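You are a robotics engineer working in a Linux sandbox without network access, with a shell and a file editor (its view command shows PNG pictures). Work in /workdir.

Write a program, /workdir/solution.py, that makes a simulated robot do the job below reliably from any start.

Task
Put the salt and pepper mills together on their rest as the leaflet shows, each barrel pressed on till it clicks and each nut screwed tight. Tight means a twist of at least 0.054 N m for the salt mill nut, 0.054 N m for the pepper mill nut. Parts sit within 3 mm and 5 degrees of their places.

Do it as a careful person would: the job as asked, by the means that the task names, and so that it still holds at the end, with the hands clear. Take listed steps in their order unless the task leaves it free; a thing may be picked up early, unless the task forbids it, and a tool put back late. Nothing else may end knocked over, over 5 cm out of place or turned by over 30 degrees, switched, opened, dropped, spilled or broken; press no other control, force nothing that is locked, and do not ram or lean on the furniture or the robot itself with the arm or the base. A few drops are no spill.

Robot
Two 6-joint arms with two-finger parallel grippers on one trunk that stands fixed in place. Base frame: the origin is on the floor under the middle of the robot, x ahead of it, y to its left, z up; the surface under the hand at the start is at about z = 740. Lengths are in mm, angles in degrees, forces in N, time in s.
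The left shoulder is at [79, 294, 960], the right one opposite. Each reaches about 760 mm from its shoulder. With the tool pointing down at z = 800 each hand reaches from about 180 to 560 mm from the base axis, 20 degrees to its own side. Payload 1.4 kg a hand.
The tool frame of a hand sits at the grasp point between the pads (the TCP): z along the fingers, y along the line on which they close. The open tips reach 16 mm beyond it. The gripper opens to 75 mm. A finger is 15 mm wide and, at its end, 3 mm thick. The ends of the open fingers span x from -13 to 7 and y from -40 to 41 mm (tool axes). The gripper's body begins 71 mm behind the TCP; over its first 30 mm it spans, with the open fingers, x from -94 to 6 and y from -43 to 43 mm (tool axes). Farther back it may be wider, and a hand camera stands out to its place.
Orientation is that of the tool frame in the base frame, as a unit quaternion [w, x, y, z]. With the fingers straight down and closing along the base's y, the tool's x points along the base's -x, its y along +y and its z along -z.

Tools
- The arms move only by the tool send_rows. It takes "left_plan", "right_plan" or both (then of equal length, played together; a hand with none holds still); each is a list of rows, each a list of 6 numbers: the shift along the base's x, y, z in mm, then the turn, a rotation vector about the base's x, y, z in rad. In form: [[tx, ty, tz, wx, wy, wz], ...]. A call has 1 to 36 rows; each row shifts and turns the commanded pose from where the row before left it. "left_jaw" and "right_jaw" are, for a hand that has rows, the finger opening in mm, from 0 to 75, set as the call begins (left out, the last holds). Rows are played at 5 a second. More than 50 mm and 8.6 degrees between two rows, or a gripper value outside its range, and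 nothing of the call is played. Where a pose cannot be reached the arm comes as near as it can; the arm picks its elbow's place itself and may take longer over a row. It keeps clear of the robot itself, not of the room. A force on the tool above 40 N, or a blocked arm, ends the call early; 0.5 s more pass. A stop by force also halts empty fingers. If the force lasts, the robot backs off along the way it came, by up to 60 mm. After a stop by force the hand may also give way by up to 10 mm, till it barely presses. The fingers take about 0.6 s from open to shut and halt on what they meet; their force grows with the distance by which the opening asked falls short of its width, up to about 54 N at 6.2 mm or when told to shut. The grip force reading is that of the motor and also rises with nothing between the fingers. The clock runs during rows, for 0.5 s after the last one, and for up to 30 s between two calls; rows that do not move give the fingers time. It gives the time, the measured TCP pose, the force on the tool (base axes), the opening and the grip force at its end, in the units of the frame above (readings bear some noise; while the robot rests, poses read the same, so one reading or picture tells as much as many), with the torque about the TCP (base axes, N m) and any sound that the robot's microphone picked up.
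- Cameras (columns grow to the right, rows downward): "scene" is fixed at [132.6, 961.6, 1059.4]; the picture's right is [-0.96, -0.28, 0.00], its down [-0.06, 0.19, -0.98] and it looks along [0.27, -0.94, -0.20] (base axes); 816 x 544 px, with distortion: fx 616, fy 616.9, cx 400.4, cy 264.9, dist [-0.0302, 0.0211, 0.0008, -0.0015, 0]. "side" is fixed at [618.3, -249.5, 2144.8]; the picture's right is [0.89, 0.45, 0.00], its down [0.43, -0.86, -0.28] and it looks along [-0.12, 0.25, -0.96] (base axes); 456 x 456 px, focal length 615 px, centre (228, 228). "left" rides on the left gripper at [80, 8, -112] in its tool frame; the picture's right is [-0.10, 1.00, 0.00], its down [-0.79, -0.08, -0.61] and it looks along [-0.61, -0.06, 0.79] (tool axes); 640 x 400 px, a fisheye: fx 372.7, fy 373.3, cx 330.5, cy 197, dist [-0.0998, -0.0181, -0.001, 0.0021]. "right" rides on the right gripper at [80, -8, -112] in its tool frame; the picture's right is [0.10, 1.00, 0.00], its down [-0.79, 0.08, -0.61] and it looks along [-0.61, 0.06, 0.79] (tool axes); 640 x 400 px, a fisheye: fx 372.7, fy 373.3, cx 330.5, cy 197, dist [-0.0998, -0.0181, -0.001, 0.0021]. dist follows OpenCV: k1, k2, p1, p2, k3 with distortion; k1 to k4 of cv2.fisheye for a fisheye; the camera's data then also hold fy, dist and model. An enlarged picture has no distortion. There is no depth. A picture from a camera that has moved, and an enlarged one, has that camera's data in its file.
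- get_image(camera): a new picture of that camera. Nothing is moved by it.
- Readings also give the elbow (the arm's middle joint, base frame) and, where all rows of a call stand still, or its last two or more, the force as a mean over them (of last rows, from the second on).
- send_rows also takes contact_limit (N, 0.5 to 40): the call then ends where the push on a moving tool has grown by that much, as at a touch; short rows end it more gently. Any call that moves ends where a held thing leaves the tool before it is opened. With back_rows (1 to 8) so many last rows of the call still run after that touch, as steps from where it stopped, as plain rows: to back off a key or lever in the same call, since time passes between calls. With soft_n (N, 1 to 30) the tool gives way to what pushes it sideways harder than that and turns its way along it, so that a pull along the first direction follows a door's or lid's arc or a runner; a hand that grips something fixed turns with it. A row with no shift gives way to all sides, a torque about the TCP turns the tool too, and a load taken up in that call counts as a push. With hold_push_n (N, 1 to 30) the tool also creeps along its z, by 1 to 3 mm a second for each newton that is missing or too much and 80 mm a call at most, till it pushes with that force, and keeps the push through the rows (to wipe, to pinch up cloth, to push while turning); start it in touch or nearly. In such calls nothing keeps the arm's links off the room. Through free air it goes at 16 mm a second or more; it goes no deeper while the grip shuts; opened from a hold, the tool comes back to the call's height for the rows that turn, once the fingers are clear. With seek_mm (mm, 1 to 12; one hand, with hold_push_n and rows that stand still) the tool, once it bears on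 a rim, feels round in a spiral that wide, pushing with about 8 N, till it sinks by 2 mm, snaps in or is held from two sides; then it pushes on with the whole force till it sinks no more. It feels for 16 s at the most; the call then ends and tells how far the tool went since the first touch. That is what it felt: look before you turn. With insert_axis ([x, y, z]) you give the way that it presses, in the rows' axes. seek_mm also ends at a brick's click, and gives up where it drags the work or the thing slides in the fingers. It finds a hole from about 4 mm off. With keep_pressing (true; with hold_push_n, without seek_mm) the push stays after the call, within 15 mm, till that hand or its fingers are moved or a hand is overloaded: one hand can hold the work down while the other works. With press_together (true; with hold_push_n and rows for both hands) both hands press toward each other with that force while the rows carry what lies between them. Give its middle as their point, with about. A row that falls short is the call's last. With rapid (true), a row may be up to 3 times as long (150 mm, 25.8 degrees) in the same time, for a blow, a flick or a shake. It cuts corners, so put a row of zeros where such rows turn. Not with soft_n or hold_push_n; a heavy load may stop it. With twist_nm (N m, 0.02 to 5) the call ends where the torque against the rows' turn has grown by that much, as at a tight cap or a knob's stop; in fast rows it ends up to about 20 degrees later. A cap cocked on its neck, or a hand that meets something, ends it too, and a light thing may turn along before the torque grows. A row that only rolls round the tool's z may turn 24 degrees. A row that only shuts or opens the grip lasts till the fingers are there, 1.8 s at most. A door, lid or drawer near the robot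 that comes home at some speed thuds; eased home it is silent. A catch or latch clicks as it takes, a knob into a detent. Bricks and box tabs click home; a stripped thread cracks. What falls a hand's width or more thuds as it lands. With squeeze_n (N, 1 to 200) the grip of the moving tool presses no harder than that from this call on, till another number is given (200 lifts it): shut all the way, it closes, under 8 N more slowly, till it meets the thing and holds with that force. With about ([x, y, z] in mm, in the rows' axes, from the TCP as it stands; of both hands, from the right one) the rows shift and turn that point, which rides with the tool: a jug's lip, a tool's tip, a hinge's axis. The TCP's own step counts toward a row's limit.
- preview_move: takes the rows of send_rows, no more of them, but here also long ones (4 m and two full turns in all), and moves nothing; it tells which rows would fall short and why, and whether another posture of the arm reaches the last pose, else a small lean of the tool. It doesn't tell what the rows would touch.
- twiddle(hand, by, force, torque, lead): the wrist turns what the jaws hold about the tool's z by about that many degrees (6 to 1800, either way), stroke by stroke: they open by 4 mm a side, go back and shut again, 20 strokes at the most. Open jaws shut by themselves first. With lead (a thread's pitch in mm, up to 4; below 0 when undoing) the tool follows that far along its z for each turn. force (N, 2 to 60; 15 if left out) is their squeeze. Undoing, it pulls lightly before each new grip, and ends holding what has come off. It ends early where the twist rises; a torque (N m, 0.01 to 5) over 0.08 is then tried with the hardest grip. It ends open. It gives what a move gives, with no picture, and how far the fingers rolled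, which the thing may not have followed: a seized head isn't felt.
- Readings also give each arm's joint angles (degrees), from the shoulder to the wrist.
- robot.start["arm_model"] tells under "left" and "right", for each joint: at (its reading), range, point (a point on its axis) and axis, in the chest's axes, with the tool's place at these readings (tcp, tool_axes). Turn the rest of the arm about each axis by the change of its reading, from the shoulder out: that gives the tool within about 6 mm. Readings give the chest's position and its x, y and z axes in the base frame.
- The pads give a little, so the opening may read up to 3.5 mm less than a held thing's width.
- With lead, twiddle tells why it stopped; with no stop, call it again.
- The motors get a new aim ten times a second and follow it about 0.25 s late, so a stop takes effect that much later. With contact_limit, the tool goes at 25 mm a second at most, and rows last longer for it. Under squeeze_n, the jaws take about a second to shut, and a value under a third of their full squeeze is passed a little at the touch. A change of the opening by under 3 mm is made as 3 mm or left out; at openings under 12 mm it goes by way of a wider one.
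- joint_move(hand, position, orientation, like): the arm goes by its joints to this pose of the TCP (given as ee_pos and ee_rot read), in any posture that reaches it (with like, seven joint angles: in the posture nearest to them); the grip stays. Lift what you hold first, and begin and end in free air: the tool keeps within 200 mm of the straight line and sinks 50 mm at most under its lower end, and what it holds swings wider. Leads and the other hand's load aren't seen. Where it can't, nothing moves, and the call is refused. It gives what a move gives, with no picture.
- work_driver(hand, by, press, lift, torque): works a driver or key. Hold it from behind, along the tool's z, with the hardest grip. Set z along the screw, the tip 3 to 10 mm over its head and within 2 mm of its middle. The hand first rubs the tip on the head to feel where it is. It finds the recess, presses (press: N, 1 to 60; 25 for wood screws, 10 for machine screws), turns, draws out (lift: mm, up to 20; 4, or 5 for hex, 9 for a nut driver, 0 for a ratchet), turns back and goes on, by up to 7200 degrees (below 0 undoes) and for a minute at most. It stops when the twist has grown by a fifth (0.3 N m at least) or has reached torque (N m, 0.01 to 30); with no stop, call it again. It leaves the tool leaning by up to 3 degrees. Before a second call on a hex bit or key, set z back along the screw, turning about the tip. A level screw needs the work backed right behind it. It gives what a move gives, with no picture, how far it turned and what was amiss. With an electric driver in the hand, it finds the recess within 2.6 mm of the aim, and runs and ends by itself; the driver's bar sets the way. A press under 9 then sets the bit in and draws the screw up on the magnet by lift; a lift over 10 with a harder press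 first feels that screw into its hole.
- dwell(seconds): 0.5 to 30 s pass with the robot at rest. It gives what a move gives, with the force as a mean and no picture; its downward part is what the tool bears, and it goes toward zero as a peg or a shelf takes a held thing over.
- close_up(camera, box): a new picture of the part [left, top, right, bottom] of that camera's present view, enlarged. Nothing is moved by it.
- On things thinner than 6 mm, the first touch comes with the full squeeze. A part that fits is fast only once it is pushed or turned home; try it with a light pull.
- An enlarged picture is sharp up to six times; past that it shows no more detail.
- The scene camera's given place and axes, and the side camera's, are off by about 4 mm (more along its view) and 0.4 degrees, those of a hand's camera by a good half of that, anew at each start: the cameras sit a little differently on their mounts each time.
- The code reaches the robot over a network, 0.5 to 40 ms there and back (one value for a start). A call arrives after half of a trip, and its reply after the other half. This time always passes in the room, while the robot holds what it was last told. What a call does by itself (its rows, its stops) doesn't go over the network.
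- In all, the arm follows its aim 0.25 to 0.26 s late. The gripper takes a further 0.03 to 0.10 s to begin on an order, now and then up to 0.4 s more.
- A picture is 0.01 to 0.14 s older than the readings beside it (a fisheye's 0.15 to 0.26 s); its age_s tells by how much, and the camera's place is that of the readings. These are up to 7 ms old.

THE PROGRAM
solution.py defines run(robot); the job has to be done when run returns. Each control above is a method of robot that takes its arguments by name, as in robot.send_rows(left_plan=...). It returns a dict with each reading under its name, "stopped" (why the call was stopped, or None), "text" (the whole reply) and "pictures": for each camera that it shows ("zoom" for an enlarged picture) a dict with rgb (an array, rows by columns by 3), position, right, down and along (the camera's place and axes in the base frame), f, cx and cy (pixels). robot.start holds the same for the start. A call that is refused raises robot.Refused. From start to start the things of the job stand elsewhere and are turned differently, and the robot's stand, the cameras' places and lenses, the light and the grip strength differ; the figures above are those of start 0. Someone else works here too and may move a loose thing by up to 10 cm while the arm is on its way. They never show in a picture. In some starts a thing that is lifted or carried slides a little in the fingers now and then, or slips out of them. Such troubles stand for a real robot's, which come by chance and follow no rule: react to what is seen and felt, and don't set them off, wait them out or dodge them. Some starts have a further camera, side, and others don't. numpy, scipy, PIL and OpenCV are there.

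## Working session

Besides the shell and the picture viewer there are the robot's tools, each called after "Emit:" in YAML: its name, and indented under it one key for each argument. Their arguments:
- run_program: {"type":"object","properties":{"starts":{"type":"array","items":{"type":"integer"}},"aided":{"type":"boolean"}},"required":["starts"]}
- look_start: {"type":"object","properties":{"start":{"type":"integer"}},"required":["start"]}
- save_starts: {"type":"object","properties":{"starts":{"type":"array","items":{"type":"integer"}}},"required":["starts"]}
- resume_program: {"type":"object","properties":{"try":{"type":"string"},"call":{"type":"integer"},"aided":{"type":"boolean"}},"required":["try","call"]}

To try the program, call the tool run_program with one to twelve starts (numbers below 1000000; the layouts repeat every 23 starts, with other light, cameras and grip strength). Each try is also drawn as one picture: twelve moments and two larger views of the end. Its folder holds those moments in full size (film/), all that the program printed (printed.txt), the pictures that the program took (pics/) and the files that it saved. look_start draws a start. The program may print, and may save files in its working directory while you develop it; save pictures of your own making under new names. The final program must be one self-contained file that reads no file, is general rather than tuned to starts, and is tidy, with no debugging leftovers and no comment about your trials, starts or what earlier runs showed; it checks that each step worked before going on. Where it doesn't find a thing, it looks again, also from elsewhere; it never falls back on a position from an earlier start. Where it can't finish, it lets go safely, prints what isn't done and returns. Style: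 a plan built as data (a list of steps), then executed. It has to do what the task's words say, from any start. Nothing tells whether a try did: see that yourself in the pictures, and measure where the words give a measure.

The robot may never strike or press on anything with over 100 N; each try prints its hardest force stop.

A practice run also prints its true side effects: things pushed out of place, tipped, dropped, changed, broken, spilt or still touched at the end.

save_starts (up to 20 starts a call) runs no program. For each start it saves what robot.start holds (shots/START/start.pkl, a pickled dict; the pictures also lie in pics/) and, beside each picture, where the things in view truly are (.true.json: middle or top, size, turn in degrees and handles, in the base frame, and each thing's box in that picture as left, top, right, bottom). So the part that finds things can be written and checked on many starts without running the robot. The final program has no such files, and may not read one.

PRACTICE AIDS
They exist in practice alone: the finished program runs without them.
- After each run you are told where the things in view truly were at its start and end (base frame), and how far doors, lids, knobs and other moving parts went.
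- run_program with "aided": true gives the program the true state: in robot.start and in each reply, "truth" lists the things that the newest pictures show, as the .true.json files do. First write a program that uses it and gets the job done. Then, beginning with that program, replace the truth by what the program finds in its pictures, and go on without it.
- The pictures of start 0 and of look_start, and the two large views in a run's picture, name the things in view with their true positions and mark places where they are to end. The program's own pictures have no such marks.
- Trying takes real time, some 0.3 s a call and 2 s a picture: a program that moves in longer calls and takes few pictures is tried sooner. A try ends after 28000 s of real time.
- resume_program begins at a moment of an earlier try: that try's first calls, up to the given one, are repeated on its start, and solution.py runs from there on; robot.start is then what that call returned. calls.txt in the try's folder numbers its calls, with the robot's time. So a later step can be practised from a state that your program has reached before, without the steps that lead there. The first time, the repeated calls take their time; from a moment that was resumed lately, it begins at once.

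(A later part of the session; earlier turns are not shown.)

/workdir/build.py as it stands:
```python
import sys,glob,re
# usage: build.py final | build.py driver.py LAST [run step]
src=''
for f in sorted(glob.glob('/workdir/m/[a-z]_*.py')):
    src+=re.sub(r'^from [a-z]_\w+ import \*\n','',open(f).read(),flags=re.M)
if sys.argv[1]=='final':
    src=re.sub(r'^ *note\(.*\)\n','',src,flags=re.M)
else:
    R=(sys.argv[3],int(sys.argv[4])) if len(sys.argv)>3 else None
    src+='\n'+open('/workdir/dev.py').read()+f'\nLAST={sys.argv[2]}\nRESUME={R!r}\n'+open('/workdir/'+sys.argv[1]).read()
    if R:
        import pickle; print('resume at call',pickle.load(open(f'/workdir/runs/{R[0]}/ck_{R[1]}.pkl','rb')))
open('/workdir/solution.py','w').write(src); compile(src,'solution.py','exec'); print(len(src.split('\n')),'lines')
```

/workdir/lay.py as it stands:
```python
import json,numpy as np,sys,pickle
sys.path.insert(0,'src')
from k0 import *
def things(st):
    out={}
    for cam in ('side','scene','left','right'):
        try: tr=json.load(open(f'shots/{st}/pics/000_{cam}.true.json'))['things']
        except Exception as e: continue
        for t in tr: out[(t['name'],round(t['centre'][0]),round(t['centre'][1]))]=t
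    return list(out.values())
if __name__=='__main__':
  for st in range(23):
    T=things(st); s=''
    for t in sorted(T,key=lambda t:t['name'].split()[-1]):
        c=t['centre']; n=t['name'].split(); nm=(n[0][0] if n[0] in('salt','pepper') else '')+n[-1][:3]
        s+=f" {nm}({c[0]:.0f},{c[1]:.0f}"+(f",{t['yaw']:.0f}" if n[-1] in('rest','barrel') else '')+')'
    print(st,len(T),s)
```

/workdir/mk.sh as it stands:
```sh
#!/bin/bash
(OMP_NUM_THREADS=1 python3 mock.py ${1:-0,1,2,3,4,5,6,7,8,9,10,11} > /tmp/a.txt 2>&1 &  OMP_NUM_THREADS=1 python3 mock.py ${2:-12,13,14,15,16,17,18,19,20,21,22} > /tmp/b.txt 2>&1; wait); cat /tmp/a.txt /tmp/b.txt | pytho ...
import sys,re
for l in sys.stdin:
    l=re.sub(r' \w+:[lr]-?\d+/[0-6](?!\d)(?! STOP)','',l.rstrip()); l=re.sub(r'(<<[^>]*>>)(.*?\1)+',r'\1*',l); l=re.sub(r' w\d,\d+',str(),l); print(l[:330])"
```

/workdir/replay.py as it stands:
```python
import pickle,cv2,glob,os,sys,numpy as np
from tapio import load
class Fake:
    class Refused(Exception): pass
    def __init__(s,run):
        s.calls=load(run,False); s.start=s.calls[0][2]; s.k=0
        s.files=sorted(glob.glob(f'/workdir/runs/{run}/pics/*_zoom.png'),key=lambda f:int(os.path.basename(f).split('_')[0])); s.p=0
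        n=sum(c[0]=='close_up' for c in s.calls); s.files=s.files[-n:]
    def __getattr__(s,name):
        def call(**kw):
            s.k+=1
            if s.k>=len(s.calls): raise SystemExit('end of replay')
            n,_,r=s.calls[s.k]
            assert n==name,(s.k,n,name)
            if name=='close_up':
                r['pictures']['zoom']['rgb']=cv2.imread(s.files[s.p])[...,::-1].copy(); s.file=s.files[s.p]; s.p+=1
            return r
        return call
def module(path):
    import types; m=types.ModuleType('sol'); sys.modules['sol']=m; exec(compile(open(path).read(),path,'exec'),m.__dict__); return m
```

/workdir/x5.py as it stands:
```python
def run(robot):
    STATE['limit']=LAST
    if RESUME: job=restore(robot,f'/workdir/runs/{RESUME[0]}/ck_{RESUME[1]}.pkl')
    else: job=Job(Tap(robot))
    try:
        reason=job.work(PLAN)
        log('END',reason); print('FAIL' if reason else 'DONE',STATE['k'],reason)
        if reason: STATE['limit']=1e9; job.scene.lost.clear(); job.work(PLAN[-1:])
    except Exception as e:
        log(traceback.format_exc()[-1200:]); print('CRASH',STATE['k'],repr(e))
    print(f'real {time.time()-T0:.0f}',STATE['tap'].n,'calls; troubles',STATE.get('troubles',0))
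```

View /workdir/pics/m.png

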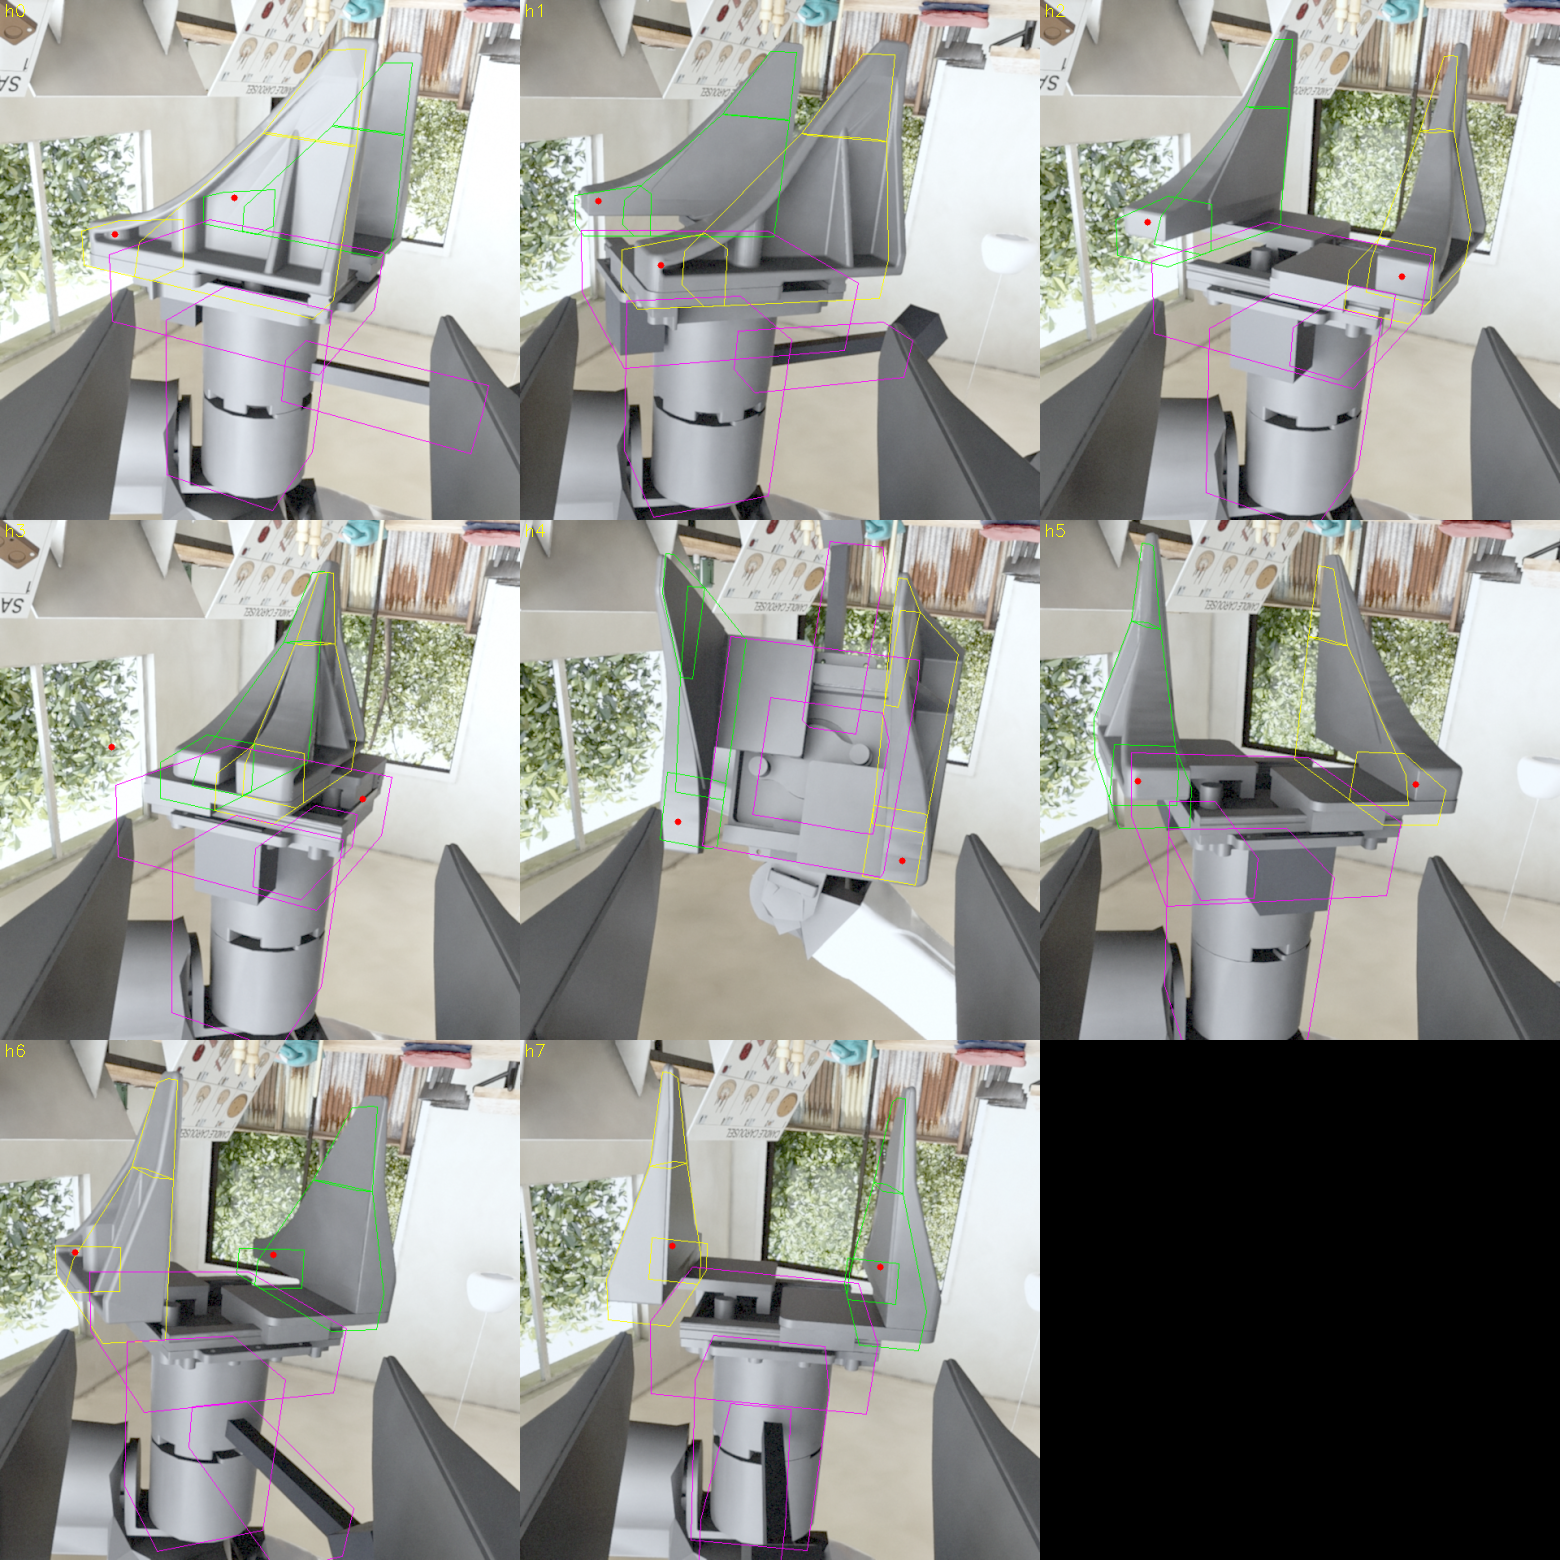

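```bash
cd /workdir && ./mk.sh
```

```text
Still running in the background as job /tmp/bash_jobs.1000/6491e2f184c9 (pid 12172).
```

```bash
cat /tmp/bash_jobs.1000/6491e2f184c9/stdout
```

```text
0 51s 682c rin:l51/7 rin:r50/18 [hold r46 turn 18 140 m12] [hold l84 turn 30 60 m0] [hold l46 turn 12 150 m13] [hold l78 turn 36 60 m-0]
1 52s 698c bar:l126/9 STOP nut:r54/11 [hold r54 turn 42 90 m7] [hold r90 turn 45 30 m-4] [hold l46 turn 42 100 m6] [hold r90 turn 42 60 m-0]
2 76s 724c bar:l108/9 STOP bar:r120/9 STOP nut:r51/7 [hold r46 turn 24 130 m11] [hold r90 turn 18 50 m-0] [hold r46 turn 36 110 m8] [hold r90 turn 30 60 m2]
3 63s 699c rin:r54/9 bar:l114/9 STOP [hold l54 turn 12 150 m14] [hold l84 turn 30 60 m1] [hold l46 turn 24 130 m11] [hold l84 turn 30 60 m2]
4 42s 685c [hold l46 turn 36 110 m8] [hold l90 turn 24 60 m2] [hold l46 turn 24 140 m11] [hold l90 turn 18 60 m4]
5 55s 702c bar:r144/11 STOP [hold r46 turn 24 140 m12] [hold r90 turn 12 60 m4] [hold r46 turn 36 130 m9] [hold r90 turn 24 60 m3]
6 56s 702c bar:r120/9 STOP [hold r46 turn 30 140 m11] [hold r90 turn 18 50 m-0] [hold l46 turn 30 120 m9] [hold r84 turn 36 50 m-0]
7 49s 703c rin:l-30/12 STOP [hold r46 turn 36 120 m9] [hold l84 turn 36 50 m-0] [hold l46 turn 30 130 m10] [hold l90 turn 18 30 m-1]
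8 58s 703c bar:l114/9 STOP [hold r46 turn 30 140 m11] [hold r90 turn 18 50 m-0] [hold l46 turn 36 110 m8] [hold r84 turn 30 50 m0]
9 55s 696c bar:l108/9 STOP bar:l60/9 [hold r46 turn 24 130 m10] [hold r90 turn 18 60 m5] [hold r46 turn 42 80 m4] [hold r84 turn 42 50 m-3]
10 46s 685c rin:l51/8 rin:l54/7 [hold l46 turn 6 150 m14] [hold l84 turn 12 60 m3] [hold l46 turn 6 150 m14] [hold l84 turn 6 60 m3]
11 56s 704c rin:l54/7 bar:r-66/8 STOP [hold r46 turn 36 120 m8] [hold r90 turn 30 60 m2] [hold r46 turn 30 130 m11] [hold r90 turn 18 60 m2]
12 90s 764c rin:l18/9 STOP rin:r51/16 STOP bar:l102/9 STOP bar:r120/9 STOP [hold r46 turn 12 140 m12] [hold r84 turn 30 60 m1] [hold r46 turn 36 110 m8] [hold r90 turn 30 60 m2]
13 45s 689c rin:l-30/10 [hold l46 turn 36 110 m8] [hold l90 turn 24 60 m2] [hold l46 turn 24 140 m11] [hold l90 turn 18 60 m3]
14 47s 682c <<no free path is found for the left arm>> rin:l54/8 [hold r46 turn 6 150 m14] [hold r84 turn 30 60 m1] [hold r46 turn 36 130 m10] [hold r90 turn 24 60 m3]
15 47s 683c rin:l54/8 bar:l-78/7 [hold r46 turn 24 140 m12] [hold r90 turn 12 60 m4] [hold r46 turn 30 130 m11] [hold r90 turn 24 60 m3]
16 40s 687c [hold l46 turn 30 130 m10] [hold l90 turn 24 60 m4] [hold l46 turn 24 130 m11] [hold l90 turn 18 30 m-2]
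17 53s 697c rin:l54/7 bar:l108/9 STOP [hold r46 turn 36 130 m10] [hold l84 turn 42 60 m-1] [hold l46 turn 36 110 m8] [hold r90 turn 36 60 m1]
18 43s 677c rin:r51/8 [hold l46 turn 6 150 m14] [hold l78 turn 36 60 m-0] [hold l46 turn 24 140 m11] [hold l84 turn 30 60 m1]
19 50s 707c bar:r126/18 STOP hea:l51/7 [hold r46 turn 36 120 m9] [hold r90 turn 18 40 m0] [hold r46 turn 36 110 m8] [hold r90 turn 30 30 m1]
20 47s 684c rin:r54/10 bar:l78/8 [hold r46 turn 36 130 m10] [hold l84 turn 36 60 m1] [hold l46 turn 12 150 m13] [hold l84 turn 30 60 m1]
21 43s 679c [hold r46 turn 30 120 m10] [hold l84 turn 42 60 m-1] [hold l46 turn 30 120 m9] [hold r90 turn 36 60 m1]
22 50s 680c rin:l54/21 [hold r46 turn 36 120 m9] [hold r90 turn 24 60 m3] [hold r46 turn 6 150 m14] [hold r84 turn 30 60 m1]
```

```bash
cd /workdir && OMP_NUM_THREADS=1 python3 mock.py 14 v 2>&1 | cut -c1-260 | tail -22
```

```text
Traceback (most recent call last):
  File "/workdir/solution.py", line 2585, in work
    step.action(self, *step.arguments)
    ~~~~~~~~~~~^^^^^^^^^^^^^^^^^^^^^^^
  File "/workdir/solution.py", line 2360, in fit_part
    T = self.come_down_on(arm, part, grasp)
  File "/workdir/solution.py", line 2038, in come_down_on
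    self.travel(arm, shift(z=HOVER) @ planned, self.planner.roomiest(arm, planned, width, [part]))
    ~~~~~~~~~~~^^^^^^^^^^^^^^^^^^^^^^^^^^^^^^^^^^^^^^^^^^^^^^^^^^^^^^^^^^^^^^^^^^^^^^^^^^^^^^^^^^^
  File "/workdir/solution.py", line 1883, in travel
    self.go(arm, T, jaw)
    ~~~~~~~^^^^^^^^^^^^^
  File "/workdir/solution.py", line 1889, in go
    corners, paces = self.planner.route(arm, T, arm.opening if late or jaw is None else jaw)
                     ~~~~~~~~~~~~~~~~~~^^^^^^^^^^^^^^^^^^^^^^^^^^^^^^^^^^^^^^^^^^^^^^^^^^^^^
  File "/workdir/solution.py", line 1827, in route
    raise NoPath(f'no free path is found for the {arm.side} arm')
sol.NoPath: no free path is found for the left arm
14 52s 682c foo:l18/0 w1,86 foo:l18/0 w1,96 sha:r30/0 w1,84 sha:r36/1 w1,86 rin:l54/6 w1,84 rin:l54/6 <<no free path is found for the left arm>> rin:l54/8 w0,101 sle:r36/1 w2,91 sle:r36/1 w2,83 bar:l66/2 w0,98 bar:r78/4 w1,102 col:l18/0 w2,86 col:r30/0 w2,81 h
```

```bash
cd /workdir && cp -r m m_030 && python3 build.py x5.py 9000
```

```text
2728 lines
```

Emit:
run_program:
  starts: [115,117,118,119,120,122,123,124,128,133,134,137]

```text
start 115: the program ran to its end; ended at 2738 s after 1626 calls; force stops 0; side effects: none; picture: runs/030_start115/film.png
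truly, at the start (base frame, mm): mill rest middle [354.0, 15.0, 750.0], turned -165.0 degrees; salt mill foot middle [583.0, -258.0, 754.0], turned -120.0 degrees; salt mill shaft middle [590.0, -157.0, 828.0], turned -90.0 degrees; salt burr ring middle [470.0, 184.0, 751.0], turned 86.0 degrees; spacer sleeve middle [567.0, -7.0, 751.0], turned 97.0 degrees; guide collar middle [751.0, -186.0, 749.0], turned 84.0 degrees; salt mill head middle [519.0, 86.0, 758.0], turned 162.0 degrees; pepper mill foot middle [566.0, 411.0, 754.0], turned -169.0 degrees; pepper mill shaft middle [589.0, -93.0, 828.0], turned -65.0 degrees; pepper burr ring middle [722.0, -90.0, 751.0], turned 174.0 degrees; spacer sleeve middle [620.0, 149.0, 751.0], turned -43.0 degrees; guide collar middle [600.0, 79.0, 749.0], turned -129.0 degrees; pepper mill head middle [248.0, 246.0, 758.0], turned 40.0 degrees; salt mill barrel middle [510.0, 293.0, 766.0], turned -31.0 degrees; salt mill nut middle [377.0, -98.0, 749.0], turned -57.0 degrees; pepper mill barrel middle [457.0, -206.0, 766.0], turned -91.0 degrees
truly, at the end (base frame, mm): mill rest middle [354.0, 15.0, 750.0], turned -165.0 degrees; salt mill foot middle [405.0, 19.0, 767.0], turned -47.0 degrees; salt mill shaft middle [405.0, 19.0, 829.0], turned 160.0 degrees; salt burr ring middle [406.0, 19.0, 780.0], turned 133.0 degrees; spacer sleeve middle [405.0, 19.0, 792.0], turned -143.0 degrees; guide collar middle [405.0, 19.0, 859.0], turned 82.0 degrees; salt mill head middle [405.0, 19.0, 878.0], turned -103.0 degrees; pepper mill foot middle [308.0, -8.0, 767.0], turned 56.0 degrees; pepper mill shaft middle [308.0, -7.0, 829.0], turned -105.0 degrees; pepper burr ring middle [308.0, -7.0, 780.0], turned -123.0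 degrees; spacer sleeve middle [308.0, -7.0, 792.0], turned -145.0 degrees; guide collar middle [308.0, -8.0, 859.0], turned -168.0 degrees; pepper mill head middle [308.0, -7.0, 878.0], turned -7.0 degrees; salt mill barrel middle [405.0, 19.0, 815.0], turned 86.0 degrees; salt mill nut middle [405.0, 19.0, 906.0], turned 95.0 degrees; pepper mill barrel middle [308.0, -8.0, 815.0], turned -135.0 degrees
DONE 26 None
real 3999 1626 calls; troubles 4

start 117: the program ran to its end; ended at 1707 s after 964 calls; force stops 0; side effects: none; picture: runs/030_start117/film.png
truly, at the start (base frame, mm): mill rest middle [486.0, 69.0, 750.0], turned -95.0 degrees; salt mill foot middle [608.0, 194.0, 754.0], turned 148.0 degrees; salt mill shaft middle [580.0, -152.0, 828.0], turned -60.0 degrees; salt burr ring middle [406.0, 298.0, 751.0], turned -157.0 degrees; spacer sleeve middle [645.0, -40.0, 751.0], turned 158.0 degrees; guide collar middle [373.0, -240.0, 749.0], turned 9.0 degrees; salt mill head middle [355.0, -30.0, 758.0], turned -55.0 degrees; pepper mill foot middle [334.0, 210.0, 754.0], turned 97.0 degrees; pepper mill shaft middle [547.0, -97.0, 828.0], turned -35.0 degrees; pepper burr ring middle [369.0, -337.0, 751.0], turned 27.0 degrees; spacer sleeve middle [458.0, -217.0, 751.0], turned -26.0 degrees; guide collar middle [625.0, 317.0, 749.0], turned -64.0 degrees; pepper mill head middle [548.0, 350.0, 758.0], turned 5.0 degrees; salt mill barrel middle [537.0, 277.0, 766.0], turned -1.0 degrees; salt mill nut middle [484.0, -282.0, 749.0], turned 173.0 degrees; pepper mill barrel middle [655.0, -283.0, 766.0], turned -20.0 degrees
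truly, at the end (base frame, mm): mill rest middle [486.0, 69.0, 750.0], turned -95.0 degrees; salt mill foot middle [501.0, 117.0, 767.0], turned 163.0 degrees; salt mill shaft middle [500.0, 117.0, 829.0], turned -29.0 degrees; salt burr ring middle [501.0, 117.0, 780.0], turned 162.0 degrees; spacer sleeve middle [500.0, 117.0, 792.0], turned 179.0 degrees; guide collar middle [501.0, 117.0, 860.0], turned 40.0 degrees; salt mill head middle [355.0, -30.0, 758.0], turned -55.0 degrees; pepper mill foot middle [492.0, 18.0, 767.0], turned 138.0 degrees; pepper mill shaft middle [492.0, 18.0, 829.0], turned -56.0 degrees; pepper burr ring middle [492.0, 18.0, 780.0], turned -42.0 degrees; spacer sleeve middle [492.0, 19.0, 792.0], turned -1.0 degrees; guide collar middle [492.0, 18.0, 860.0], turned -93.0 degrees; pepper mill head middle [548.0, 350.0, 758.0], turned 5.0 degrees; salt mill barrel middle [501.0, 117.0, 815.0], turned 159.0 degrees; salt mill nut middle [484.0, -282.0, 749.0], turned 173.0 degrees; pepper mill barrel middle [492.0, 18.0, 815.0], turned 152.0 degrees
FAIL 17 no way is found to bring the head to its place
real 2221 964 calls; troubles 15

start 118: the program ran to its end; ended at 2555 s after 1682 calls; force stops 0; side effects: none; picture: runs/030_start118/film.png
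truly, at the start (base frame, mm): mill rest middle [408.0, -46.0, 750.0], turned 9.0 degrees; salt mill foot middle [645.0, -23.0, 754.0], turned -85.0 degrees; salt mill shaft middle [566.0, -192.0, 828.0], turned -95.0 degrees; salt burr ring middle [324.0, 206.0, 751.0], turned -79.0 degrees; spacer sleeve middle [490.0, 209.0, 751.0], turned -72.0 degrees; guide collar middle [684.0, -183.0, 749.0], turned 100.0 degrees; salt mill head middle [437.0, 127.0, 758.0], turned 1.0 degrees; pepper mill foot middle [599.0, 217.0, 754.0], turned 103.0 degrees; pepper mill shaft middle [572.0, -129.0, 828.0], turned -70.0 degrees; pepper burr ring middle [492.0, -235.0, 751.0], turned -3.0 degrees; spacer sleeve middle [390.0, 58.0, 751.0], turned 2.0 degrees; guide collar middle [613.0, 353.0, 749.0], turned -136.0 degrees; pepper mill head middle [424.0, 330.0, 758.0], turned 72.0 degrees; salt mill barrel middle [576.0, 108.0, 766.0], turned -16.0 degrees; salt mill nut middle [559.0, -36.0, 749.0], turned 145.0 degrees; pepper mill barrel middle [464.0, -322.0, 766.0], turned 138.0 degrees
truly, at the end (base frame, mm): mill rest middle [408.0, -46.0, 750.0], turned 9.0 degrees; salt mill foot middle [356.0, -45.0, 767.0], turned -132.0 degrees; salt mill shaft middle [357.0, -45.0, 829.0], turned 177.0 degrees; salt burr ring middle [357.0, -45.0, 780.0], turned -132.0 degrees; spacer sleeve middle [456.0, -28.0, 792.0], turned -62.0 degrees; guide collar middle [357.0, -45.0, 859.0], turned 102.0 degrees; salt mill head middle [357.0, -45.0, 878.0], turned -180.0 degrees; pepper mill foot middle [456.0, -28.0, 767.0], turned 34.0 degrees; pepper mill shaft middle [456.0, -28.0, 829.0], turned -1.0 degrees; pepper burr ring middle [456.0, -27.0, 780.0], turned 33.0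 degrees; spacer sleeve middle [356.0, -45.0, 792.0], turned -128.0 degrees; guide collar middle [456.0, -28.0, 859.0], turned 149.0 degrees; pepper mill head middle [455.0, -28.0, 878.0], turned 93.0 degrees; salt mill barrel middle [357.0, -45.0, 815.0], turned 128.0 degrees; salt mill nut middle [357.0, -45.0, 906.0], turned 43.0 degrees; pepper mill barrel middle [456.0, -28.0, 815.0], turned -83.0 degrees
DONE 26 None
real 3691 1682 calls; troubles 2

start 119: the program ran to its end; ended at 2336 s after 1482 calls; force stops 0; side effects: none; picture: runs/030_start119/film.png
truly, at the start (base frame, mm): mill rest middle [480.0, -70.0, 750.0], turned -90.0 degrees; salt mill foot middle [415.0, -300.0, 754.0], turned -15.0 degrees; salt mill shaft middle [542.0, -333.0, 828.0], turned -105.0 degrees; salt burr ring middle [627.0, 162.0, 751.0], turned -76.0 degrees; spacer sleeve middle [366.0, -32.0, 751.0], turned 162.0 degrees; guide collar middle [678.0, -252.0, 749.0], turned 5.0 degrees; salt mill head middle [381.0, 87.0, 758.0], turned 4.0 degrees; pepper mill foot middle [545.0, 171.0, 754.0], turned 91.0 degrees; pepper mill shaft middle [559.0, -271.0, 828.0], turned -80.0 degrees; pepper burr ring middle [310.0, -109.0, 751.0], turned -44.0 degrees; spacer sleeve middle [406.0, -199.0, 751.0], turned 79.0 degrees; guide collar middle [515.0, 89.0, 749.0], turned 27.0 degrees; pepper mill head middle [442.0, 198.0, 758.0], turned -40.0 degrees; salt mill barrel middle [627.0, 44.0, 766.0], turned 136.0 degrees; salt mill nut middle [428.0, -411.0, 749.0], turned -2.0 degrees; pepper mill barrel middle [598.0, -206.0, 766.0], turned -102.0 degrees
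truly, at the end (base frame, mm): mill rest middle [480.0, -70.0, 750.0], turned -90.0 degrees; salt mill foot middle [490.0, -19.0, 767.0], turned 25.0 degrees; salt mill shaft middle [490.0, -20.0, 829.0], turned 149.0 degrees; salt burr ring middle [490.0, -19.0, 780.0], turned 25.0 degrees; spacer sleeve middle [491.0, -121.0, 792.0], turned 79.0 degrees; guide collar middle [491.0, -20.0, 859.0], turned 18.0 degrees; salt mill head middle [490.0, -20.0, 878.0], turned -114.0 degrees; pepper mill foot middle [491.0, -120.0, 767.0], turned 30.0 degrees; pepper mill shaft middle [491.0, -121.0, 829.0], turned -118.0 degrees; pepper burr ring middle [491.0, -120.0, 780.0], turned 29.0 degrees; spacer sleeve middle [490.0, -20.0, 792.0], turned -91.0 degrees; guide collar middle [492.0, -121.0, 859.0], turned 19.0 degrees; pepper mill head middle [492.0, -121.0, 878.0], turned -112.0 degrees; salt mill barrel middle [490.0, -19.0, 815.0], turned 82.0 degrees; salt mill nut middle [490.0, -20.0, 906.0], turned -67.0 degrees; pepper mill barrel middle [491.0, -120.0, 815.0], turned -130.0 degrees
DONE 26 None
real 3571 1482 calls; troubles 1

start 120: the program ran to its end; ended at 2313 s after 1389 calls; force stops 0; side effects: none; picture: runs/030_start120/film.png
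truly, at the start (base frame, mm): mill rest middle [477.0, 87.0, 750.0], turned -90.0 degrees; salt mill foot middle [459.0, -149.0, 754.0], turned -108.0 degrees; salt mill shaft middle [591.0, -101.0, 828.0], turned -87.0 degrees; salt burr ring middle [459.0, 308.0, 751.0], turned 171.0 degrees; spacer sleeve middle [336.0, 41.0, 751.0], turned -69.0 degrees; guide collar middle [448.0, -297.0, 749.0], turned -12.0 degrees; salt mill head middle [365.0, 201.0, 758.0], turned -67.0 degrees; pepper mill foot middle [554.0, 414.0, 754.0], turned -43.0 degrees; pepper mill shaft middle [588.0, -37.0, 828.0], turned -62.0 degrees; pepper burr ring middle [339.0, 92.0, 751.0], turned -84.0 degrees; spacer sleeve middle [592.0, -205.0, 751.0], turned 21.0 degrees; guide collar middle [343.0, 396.0, 749.0], turned 28.0 degrees; pepper mill head middle [615.0, 95.0, 758.0], turned -92.0 degrees; salt mill barrel middle [545.0, 307.0, 766.0], turned 101.0 degrees; salt mill nut middle [390.0, -202.0, 749.0], turned 161.0 degrees; pepper mill barrel middle [733.0, -145.0, 766.0], turned 38.0 degrees
truly, at the end (base frame, mm): mill rest middle [477.0, 87.0, 750.0], turned -90.0 degrees; salt mill foot middle [488.0, 137.0, 767.0], turned -32.0 degrees; salt mill shaft middle [488.0, 137.0, 829.0], turned -34.0 degrees; salt burr ring middle [488.0, 137.0, 780.0], turned 148.0 degrees; spacer sleeve middle [488.0, 137.0, 792.0], turned 120.0 degrees; guide collar middle [488.0, 137.0, 859.0], turned 48.0 degrees; salt mill head middle [488.0, 137.0, 878.0], turned -27.0 degrees; pepper mill foot middle [488.0, 37.0, 767.0], turned -43.0 degrees; pepper mill shaft middle [488.0, 37.0, 829.0], turned 21.0 degrees; pepper burr ring middle [488.0, 37.0, 780.0], turned -44.0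 degrees; spacer sleeve middle [488.0, 37.0, 792.0], turned 118.0 degrees; guide collar middle [487.0, 37.0, 859.0], turned -55.0 degrees; pepper mill head middle [488.0, 37.0, 878.0], turned 26.0 degrees; salt mill barrel middle [488.0, 137.0, 815.0], turned 147.0 degrees; salt mill nut middle [488.0, 137.0, 906.0], turned -104.0 degrees; pepper mill barrel middle [487.0, 37.0, 815.0], turned 158.0 degrees
DONE 26 None
real 3406 1389 calls; troubles 2

start 122: the program did not end by itself; ended at 199 s after 135 calls; force stops 0; side effects: none; picture: runs/030_start122/film.png
truly, at the start (base frame, mm): mill rest middle [480.0, -20.0, 750.0], turned -90.0 degrees; salt mill foot middle [369.0, -370.0, 754.0], turned -141.0 degrees; salt mill shaft middle [637.0, -103.0, 828.0], turned -72.0 degrees; salt burr ring middle [211.0, 159.0, 751.0], turned 12.0 degrees; spacer sleeve middle [271.0, 228.0, 751.0], turned 70.0 degrees; guide collar middle [388.0, -193.0, 749.0], turned 83.0 degrees; salt mill head middle [352.0, 36.0, 758.0], turned -112.0 degrees; pepper mill foot middle [461.0, 307.0, 754.0], turned -82.0 degrees; pepper mill shaft middle [618.0, -42.0, 828.0], turned -47.0 degrees; pepper burr ring middle [305.0, -211.0, 751.0], turned 149.0 degrees; spacer sleeve middle [653.0, 67.0, 751.0], turned -57.0 degrees; guide collar middle [502.0, 195.0, 749.0], turned -177.0 degrees; pepper mill head middle [516.0, -207.0, 758.0], turned -90.0 degrees; salt mill barrel middle [423.0, 172.0, 766.0], turned 93.0 degrees; salt mill nut middle [381.0, -136.0, 749.0], turned -85.0 degrees; pepper mill barrel middle [629.0, -362.0, 766.0], turned 70.0 degrees
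truly, at the end (base frame, mm): mill rest middle [480.0, -20.0, 750.0], turned -90.0 degrees; salt mill foot middle [490.0, 30.0, 767.0], turned -39.0 degrees; salt mill shaft middle [637.0, -103.0, 828.0], turned -72.0 degrees; salt burr ring middle [211.0, 159.0, 751.0], turned 12.0 degrees; spacer sleeve middle [271.0, 228.0, 751.0], turned 70.0 degrees; guide collar middle [388.0, -193.0, 749.0], turned 83.0 degrees; salt mill head middle [352.0, 36.0, 758.0], turned -112.0 degrees; pepper mill foot middle [539.0, 315.0, 754.0], turned -81.0 degrees; pepper mill shaft middle [618.0, -42.0, 828.0], turned -47.0 degrees; pepper burr ring middle [305.0, -211.0, 751.0], turned 149.0 degrees; spacer sleeve middle [653.0, 67.0, 751.0], turned -57.0 degrees; guide collar middle [502.0, 195.0, 749.0], turned -177.0 degrees; pepper mill head middle [516.0, -207.0, 758.0], turned -90.0 degrees; salt mill barrel middle [423.0, 172.0, 766.0], turned 93.0 degrees; salt mill nut middle [381.0, -136.0, 749.0], turned -85.0 degrees; pepper mill barrel middle [629.0, -362.0, 766.0], turned 70.0 degrees

start 123: the program ran to its end; ended at 2434 s after 1591 calls; force stops 0; side effects: none; picture: runs/030_start123/film.png
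truly, at the start (base frame, mm): mill rest middle [473.0, 35.0, 750.0], turned -90.0 degrees; salt mill foot middle [271.0, -26.0, 754.0], turned 23.0 degrees; salt mill shaft middle [651.0, -125.0, 828.0], turned -71.0 degrees; salt burr ring middle [498.0, 337.0, 751.0], turned -6.0 degrees; spacer sleeve middle [549.0, 147.0, 751.0], turned -57.0 degrees; guide collar middle [704.0, -217.0, 749.0], turned 62.0 degrees; salt mill head middle [414.0, 293.0, 758.0], turned -124.0 degrees; pepper mill foot middle [301.0, 452.0, 754.0], turned 36.0 degrees; pepper mill shaft middle [630.0, -65.0, 828.0], turned -46.0 degrees; pepper burr ring middle [332.0, 129.0, 751.0], turned -167.0 degrees; spacer sleeve middle [579.0, 87.0, 751.0], turned -83.0 degrees; guide collar middle [420.0, 209.0, 749.0], turned 156.0 degrees; pepper mill head middle [600.0, 218.0, 758.0], turned -126.0 degrees; salt mill barrel middle [607.0, 346.0, 766.0], turned 7.0 degrees; salt mill nut middle [348.0, -179.0, 749.0], turned 84.0 degrees; pepper mill barrel middle [519.0, -179.0, 766.0], turned 127.0 degrees
truly, at the end (base frame, mm): mill rest middle [473.0, 35.0, 750.0], turned -90.0 degrees; salt mill foot middle [483.0, 85.0, 767.0], turned -24.0 degrees; salt mill shaft middle [484.0, 85.0, 829.0], turned -7.0 degrees; salt burr ring middle [484.0, 84.0, 780.0], turned -24.0 degrees; spacer sleeve middle [484.0, 85.0, 792.0], turned -70.0 degrees; guide collar middle [483.0, -16.0, 859.0], turned 73.0 degrees; salt mill head middle [484.0, 85.0, 878.0], turned -92.0 degrees; pepper mill foot middle [483.0, -16.0, 767.0], turned -134.0 degrees; pepper mill shaft middle [484.0, -16.0, 829.0], turned 31.0 degrees; pepper burr ring middle [483.0, -16.0, 780.0], turned -134.0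 degrees; spacer sleeve middle [484.0, -16.0, 792.0], turned 9.0 degrees; guide collar middle [484.0, 85.0, 859.0], turned 114.0 degrees; pepper mill head middle [484.0, -16.0, 878.0], turned -53.0 degrees; salt mill barrel middle [484.0, 85.0, 815.0], turned 146.0 degrees; salt mill nut middle [484.0, 85.0, 906.0], turned -151.0 degrees; pepper mill barrel middle [483.0, -16.0, 815.0], turned -131.0 degrees
DONE 26 None
real 3584 1591 calls; troubles 1

start 124: the program ran to its end; ended at 2689 s after 1739 calls; force stops 0; side effects: none; picture: runs/030_start124/film.png
truly, at the start (base frame, mm): mill rest middle [562.0, 134.0, 750.0], turned -8.0 degrees; salt mill foot middle [273.0, -94.0, 754.0], turned -14.0 degrees; salt mill shaft middle [544.0, -81.0, 828.0], turned -79.0 degrees; salt burr ring middle [410.0, 203.0, 751.0], turned 78.0 degrees; spacer sleeve middle [384.0, 354.0, 751.0], turned 1.0 degrees; guide collar middle [405.0, -197.0, 749.0], turned -143.0 degrees; salt mill head middle [396.0, 99.0, 758.0], turned 163.0 degrees; pepper mill foot middle [340.0, 233.0, 754.0], turned 178.0 degrees; pepper mill shaft middle [531.0, -18.0, 828.0], turned -54.0 degrees; pepper burr ring middle [344.0, -14.0, 751.0], turned -68.0 degrees; spacer sleeve middle [659.0, -140.0, 751.0], turned 49.0 degrees; guide collar middle [429.0, 279.0, 749.0], turned -40.0 degrees; pepper mill head middle [621.0, 258.0, 758.0], turned 96.0 degrees; salt mill barrel middle [525.0, 370.0, 766.0], turned 42.0 degrees; salt mill nut middle [679.0, -7.0, 749.0], turned 48.0 degrees; pepper mill barrel middle [432.0, -276.0, 766.0], turned 179.0 degrees
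truly, at the end (base frame, mm): mill rest middle [562.0, 134.0, 750.0], turned -8.0 degrees; salt mill foot middle [514.0, 150.0, 767.0], turned -17.0 degrees; salt mill shaft middle [514.0, 150.0, 829.0], turned 35.0 degrees; salt burr ring middle [514.0, 150.0, 780.0], turned 163.0 degrees; spacer sleeve middle [515.0, 150.0, 792.0], turned -1.0 degrees; guide collar middle [514.0, 150.0, 859.0], turned 175.0 degrees; salt mill head middle [514.0, 150.0, 878.0], turned -137.0 degrees; pepper mill foot middle [613.0, 137.0, 767.0], turned 165.0 degrees; pepper mill shaft middle [614.0, 136.0, 829.0], turned -170.0 degrees; pepper burr ring middle [613.0, 136.0, 780.0], turned -15.0 degrees; spacer sleeve middle [614.0, 136.0, 792.0], turned 115.0 degrees; guide collar middle [614.0, 136.0, 859.0], turned -117.0 degrees; pepper mill head middle [614.0, 137.0, 878.0], turned -77.0 degrees; salt mill barrel middle [514.0, 150.0, 815.0], turned 163.0 degrees; salt mill nut middle [514.0, 150.0, 906.0], turned 154.0 degrees; pepper mill barrel middle [613.0, 136.0, 815.0], turned 66.0 degrees
DONE 26 None
real 4006 1739 calls; troubles 5

start 128: the program ran to its end; ended at 2308 s after 1441 calls; force stops 0; side effects: none; picture: runs/030_start128/film.png
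truly, at the start (base frame, mm): mill rest middle [490.0, -82.0, 750.0], turned -91.0 degrees; salt mill foot middle [371.0, -242.0, 754.0], turned 26.0 degrees; salt mill shaft middle [530.0, -320.0, 828.0], turned -114.0 degrees; salt burr ring middle [576.0, 279.0, 751.0], turned -75.0 degrees; spacer sleeve middle [525.0, 101.0, 751.0], turned 43.0 degrees; guide collar middle [374.0, -92.0, 749.0], turned -97.0 degrees; salt mill head middle [376.0, 34.0, 758.0], turned 60.0 degrees; pepper mill foot middle [269.0, 170.0, 754.0], turned -2.0 degrees; pepper mill shaft middle [556.0, -262.0, 828.0], turned -89.0 degrees; pepper burr ring middle [473.0, -457.0, 751.0], turned 24.0 degrees; spacer sleeve middle [462.0, 144.0, 751.0], turned -143.0 degrees; guide collar middle [471.0, 250.0, 749.0], turned 144.0 degrees; pepper mill head middle [604.0, -25.0, 758.0], turned 82.0 degrees; salt mill barrel middle [574.0, 173.0, 766.0], turned 99.0 degrees; salt mill nut middle [435.0, -353.0, 749.0], turned 145.0 degrees; pepper mill barrel middle [622.0, -124.0, 766.0], turned -163.0 degrees
truly, at the end (base frame, mm): mill rest middle [490.0, -82.0, 750.0], turned -91.0 degrees; salt mill foot middle [501.0, -32.0, 767.0], turned 26.0 degrees; salt mill shaft middle [501.0, -32.0, 829.0], turned 52.0 degrees; salt burr ring middle [502.0, -32.0, 780.0], turned -154.0 degrees; spacer sleeve middle [500.0, -132.0, 792.0], turned -170.0 degrees; guide collar middle [501.0, -32.0, 859.0], turned -108.0 degrees; salt mill head middle [501.0, -32.0, 878.0], turned 149.0 degrees; pepper mill foot middle [500.0, -132.0, 767.0], turned 19.0 degrees; pepper mill shaft middle [500.0, -132.0, 829.0], turned 108.0 degrees; pepper burr ring middle [500.0, -131.0, 780.0],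 turned 19.0 degrees; spacer sleeve middle [501.0, -32.0, 792.0], turned -86.0 degrees; guide collar middle [500.0, -131.0, 859.0], turned 95.0 degrees; pepper mill head middle [500.0, -132.0, 878.0], turned -156.0 degrees; salt mill barrel middle [501.0, -32.0, 815.0], turned 135.0 degrees; salt mill nut middle [501.0, -32.0, 906.0], turned -21.0 degrees; pepper mill barrel middle [500.0, -132.0, 815.0], turned -82.0 degrees
DONE 26 None
real 3352 1441 calls; troubles 1

start 133: the program ran to its end; ended at 2317 s after 1478 calls; force stops 0; side effects: none; picture: runs/030_start133/film.png
truly, at the start (base frame, mm): mill rest middle [378.0, -35.0, 750.0], turned 4.0 degrees; salt mill foot middle [519.0, -146.0, 754.0], turned -110.0 degrees; salt mill shaft middle [562.0, -49.0, 828.0], turned -80.0 degrees; salt burr ring middle [545.0, 164.0, 751.0], turned -97.0 degrees; spacer sleeve middle [628.0, -123.0, 751.0], turned 59.0 degrees; guide collar middle [400.0, -300.0, 749.0], turned -123.0 degrees; salt mill head middle [351.0, 258.0, 758.0], turned -106.0 degrees; pepper mill foot middle [456.0, 288.0, 754.0], turned 25.0 degrees; pepper mill shaft middle [551.0, 14.0, 828.0], turned -55.0 degrees; pepper burr ring middle [395.0, -196.0, 751.0], turned -89.0 degrees; spacer sleeve middle [353.0, 80.0, 751.0], turned -180.0 degrees; guide collar middle [281.0, 71.0, 749.0], turned 157.0 degrees; pepper mill head middle [615.0, 202.0, 758.0], turned 21.0 degrees; salt mill barrel middle [575.0, 314.0, 766.0], turned 158.0 degrees; salt mill nut middle [582.0, -148.0, 749.0], turned 16.0 degrees; pepper mill barrel middle [602.0, -278.0, 766.0], turned 111.0 degrees
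truly, at the end (base frame, mm): mill rest middle [378.0, -35.0, 750.0], turned 4.0 degrees; salt mill foot middle [327.0, -29.0, 767.0], turned -134.0 degrees; salt mill shaft middle [326.0, -29.0, 829.0], turned 109.0 degrees; salt burr ring middle [327.0, -29.0, 780.0], turned -134.0 degrees; guide collar middle [326.0, -29.0, 859.0], turned -101.0 degrees; salt mill head middle [326.0, -29.0, 878.0], turned 25.0 degrees; pepper mill foot middle [427.0, -21.0, 767.0], turned 22.0 degrees; pepper mill shaft middle [427.0, -20.0, 829.0], turned -151.0 degrees; pepper burr ring middle [427.0, -21.0, 780.0], turned -159.0 degrees; spacer sleeve middle [326.0, -29.0, 792.0], turned 21.0 degrees; guide collar middle [426.0, -20.0, 860.0], turned 118.0 degrees; pepper mill head middle [426.0, -20.0, 878.0], turned -145.0 degrees; salt mill barrel middle [326.0, -29.0, 815.0], turned 44.0 degrees; salt mill nut middle [326.0, -29.0, 906.0], turned -131.0 degrees; pepper mill barrel middle [427.0, -21.0, 815.0], turned -116.0 degrees; pepper mill nut middle [426.0, -20.0, 906.0], turned -38.0 degrees
DONE 26 None
real 3416 1478 calls; troubles 0

start 134: the program ran to its end; ended at 2444 s after 1516 calls; force stops 0; side effects: none; picture: runs/030_start134/film.png
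truly, at the start (base frame, mm): mill rest middle [535.0, 144.0, 750.0], turned -89.0 degrees; salt mill foot middle [309.0, -157.0, 754.0], turned 102.0 degrees; salt mill shaft middle [476.0, -153.0, 828.0], turned -108.0 degrees; salt burr ring middle [369.0, 223.0, 751.0], turned -3.0 degrees; spacer sleeve middle [623.0, 23.0, 751.0], turned -49.0 degrees; guide collar middle [566.0, -330.0, 749.0], turned 36.0 degrees; salt mill head middle [645.0, 93.0, 758.0], turned 98.0 degrees; pepper mill foot middle [533.0, 352.0, 754.0], turned -2.0 degrees; pepper mill shaft middle [497.0, -93.0, 828.0], turned -83.0 degrees; pepper burr ring middle [318.0, -67.0, 751.0], turned -52.0 degrees; spacer sleeve middle [304.0, 138.0, 751.0], turned -64.0 degrees; guide collar middle [502.0, -13.0, 749.0], turned -153.0 degrees; pepper mill head middle [298.0, 20.0, 758.0], turned 149.0 degrees; salt mill barrel middle [350.0, 317.0, 766.0], turned 5.0 degrees; salt mill nut middle [366.0, 5.0, 749.0], turned 76.0 degrees; pepper mill barrel middle [756.0, -187.0, 766.0], turned 78.0 degrees
truly, at the end (base frame, mm): mill rest middle [535.0, 144.0, 750.0], turned -90.0 degrees; salt mill foot middle [545.0, 193.0, 767.0], turned 168.0 degrees; salt mill shaft middle [545.0, 193.0, 829.0], turned -141.0 degrees; salt burr ring middle [545.0, 193.0, 780.0], turned -12.0 degrees; spacer sleeve middle [546.0, 93.0, 792.0], turned -149.0 degrees; guide collar middle [545.0, 193.0, 859.0], turned 109.0 degrees; salt mill head middle [545.0, 193.0, 878.0], turned 45.0 degrees; pepper mill foot middle [546.0, 93.0, 767.0], turned -22.0 degrees; pepper mill shaft middle [546.0, 93.0, 829.0], turned -94.0 degrees; pepper burr ring middle [547.0, 94.0, 780.0], turned -22.0 degrees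; spacer sleeve middle [545.0, 193.0, 792.0], turned -42.0 degrees; guide collar middle [546.0, 93.0, 860.0], turned -145.0 degrees; pepper mill head middle [546.0, 93.0, 878.0], turned 92.0 degrees; salt mill barrel middle [544.0, 193.0, 815.0], turned 169.0 degrees; salt mill nut middle [545.0, 193.0, 906.0], turned 74.0 degrees; pepper mill barrel middle [546.0, 93.0, 815.0], turned -85.0 degrees
DONE 26 None
real 3559 1516 calls; troubles 3

start 137: the program ran to its end; ended at 2258 s after 1502 calls; force stops 0; side effects: none; picture: runs/030_start137/film.png
truly, at the start (base frame, mm): mill rest middle [457.0, 87.0, 750.0], turned 177.0 degrees; salt mill foot middle [388.0, -114.0, 754.0], turned -35.0 degrees; salt mill shaft middle [673.0, -200.0, 828.0], turned -60.0 degrees; salt burr ring middle [694.0, 365.0, 751.0], turned 110.0 degrees; spacer sleeve middle [557.0, 388.0, 751.0], turned -156.0 degrees; guide collar middle [530.0, -180.0, 749.0], turned 115.0 degrees; salt mill head middle [600.0, -28.0, 758.0], turned -42.0 degrees; pepper mill foot middle [486.0, 321.0, 754.0], turned -70.0 degrees; pepper mill shaft middle [640.0, -145.0, 828.0], turned -35.0 degrees; pepper burr ring middle [503.0, -331.0, 751.0], turned -52.0 degrees; spacer sleeve middle [611.0, 39.0, 751.0], turned 166.0 degrees; guide collar middle [627.0, 94.0, 749.0], turned -33.0 degrees; pepper mill head middle [439.0, 230.0, 758.0], turned -165.0 degrees; salt mill barrel middle [618.0, 226.0, 766.0], turned -151.0 degrees; salt mill nut middle [410.0, -259.0, 749.0], turned 34.0 degrees; pepper mill barrel middle [495.0, -60.0, 766.0], turned -148.0 degrees
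truly, at the end (base frame, mm): mill rest middle [457.0, 87.0, 750.0], turned 177.0 degrees; salt mill foot middle [506.0, 73.0, 767.0], turned -32.0 degrees; salt mill shaft middle [506.0, 73.0, 829.0], turned -163.0 degrees; salt burr ring middle [506.0, 72.0, 780.0], turned -32.0 degrees; spacer sleeve middle [506.0, 73.0, 792.0], turned 38.0 degrees; guide collar middle [506.0, 72.0, 859.0], turned 151.0 degrees; salt mill head middle [506.0, 73.0, 878.0], turned -156.0 degrees; pepper mill foot middle [407.0, 79.0, 767.0], turned -42.0 degrees; pepper mill shaft middle [407.0, 79.0, 829.0], turned 103.0 degrees; pepper burr ring middle [407.0, 79.0, 780.0], turned 138.0 degrees; spacer sleeve middle [407.0, 79.0, 792.0], turned -48.0 degrees; guide collar middle [407.0, 78.0, 859.0], turned -38.0 degrees; pepper mill head middle [407.0, 78.0, 878.0], turned -71.0 degrees; salt mill barrel middle [506.0, 72.0, 815.0], turned 80.0 degrees; salt mill nut middle [506.0, 73.0, 906.0], turned -8.0 degrees; pepper mill barrel middle [407.0, 79.0, 815.0], turned 160.0 degrees
DONE 26 None
real 3322 1502 calls; troubles 2
```

```bash
cd /workdir; ls runs/030_start122; cat runs/030_start122/printed.txt | tail; tail -30 runs/030_start122/log.txt | cut -c1-220; tail -5 runs/030_start122/calls.txt
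```

```text
busy.png
calls.txt
ck_0.pkl
ck_1.pkl
ck_2.pkl
ck_3.pkl
ck_4.pkl
film
film.png
log.txt
pics
printed.txt
solution.py
tap.pkl
v
[109]   lower 22.6 p0 miss [-0.5  0.8  1.4] F [ 0.6  1.  -1.1]
[110]   lower 17.6 p0 miss [-0.4  0.6  1.2] F [-3.6 -3.  -0.4]
[111]   lower 12.6 p0 miss [-0.   1.5  0.9] F [3.7 1.1 0.2]
[112]   lower 10.1 p0 miss [-1.1  0.3 -1.2] F [0.4 0.2 0.6]
[113]   lower 10.1 p0 miss [-1.   0.3 -1.2] F [-0.6  0.   0. ]
[114]   lower 7.4 p0 miss [-0.8 -0.  -1. ] F [1.6 2.4 0. ]
[115]   lower 4.9 p0 miss [0.5 0.6 0.5] F [ 1.8  0.3 -0.7]
[116]   lower 2.4 p0 miss [0.9 0.6 2.3] F [-1.4  0.1  0.7]
[117]   lower -0.1 p0 miss [1.  0.5 4.8] F [0.1 0.2 0.7]
[118]   lower 1.2 p1 miss [ 0.2 -0.6 -1.4] F [-0.5 -1.   0.3]
[119]   lower -1.7 p0 miss [ 0.1 -0.5  1.2] F [-2.5 -1.6  0.4]
[120]   lower -4.2 p0 miss [ 0.1 -0.4  3.8] F [-2.2 -1.6  1.4]
[121]   lower -3.9 p1 miss [ 0.6 -0.7  3.6] F [1.7 2.6 2.6]
[122]   lower -3.8 p2 miss [ 0.2 -0.6  2.8] F [-1.1 -0.9  2.5]
[122] met -1.0342437644346774
[127] v67 l see rest 0.57 s2 n205 d[ 0.3 -0.  -0.3  0.1  0. ] 
[127] v68 r see rest 0.85 s4 n118 d[-0.3  0.4 -0.6 -0.1 -0.2] 
[127] v69 l see foot 0.81 s1 n191 d[ 0.3  0.6  0.3  0.1 -0.2] 
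[127]     key 39.0 now 39.0 peak 37 next 12 world 140.3
[127] v70 r see foot 0.72 s3 n424 d[ 0.3 -0.8  0.1  0.2 -0.1] 
[127]     key 39.0 now 39.0 peak 21 next 10 world 140.3
[127] SEATED salt foot [ 0.8  0.1 -0. ] tilt 0.1 TRUE 
[127] ===== 4 fit the pepper mill's foot clock 180 real 414 cpu 51
[127] PLAN foot at [464.1 304.4 754. ] left pitch 30 bearing 280 pick 0.2 total 0.3
[130] v71 l see foot 0.04 s0 n511 d[-0.4 -0.5 -0.2 -0.   0.1] 
[131] v72 l see foot 0.15 s4 n486 d[45.7  1.1 -0.3 -0.1 -0.2] MOVED
[131] TROUBLE the foot is not where it should be
[134] v73 l see barrel 0.94 s3 n257 d[ 0.   0.1  0.6 -0.5 -0. ] 
[134] v73 l see collar 0.68 s6 n165 d[-0.1 -0.6  0.7  0.  -0.3] 
[134] v73 l see nut 0.65 s2 n167 d[ 1.5  0.1 -1.1 -0.  -0.1] 
131 192.9 s close_up
132 194.4 s send_rows
133 197.9 s send_rows
134 197.9 s close_up
135 198.7 s close_up
```

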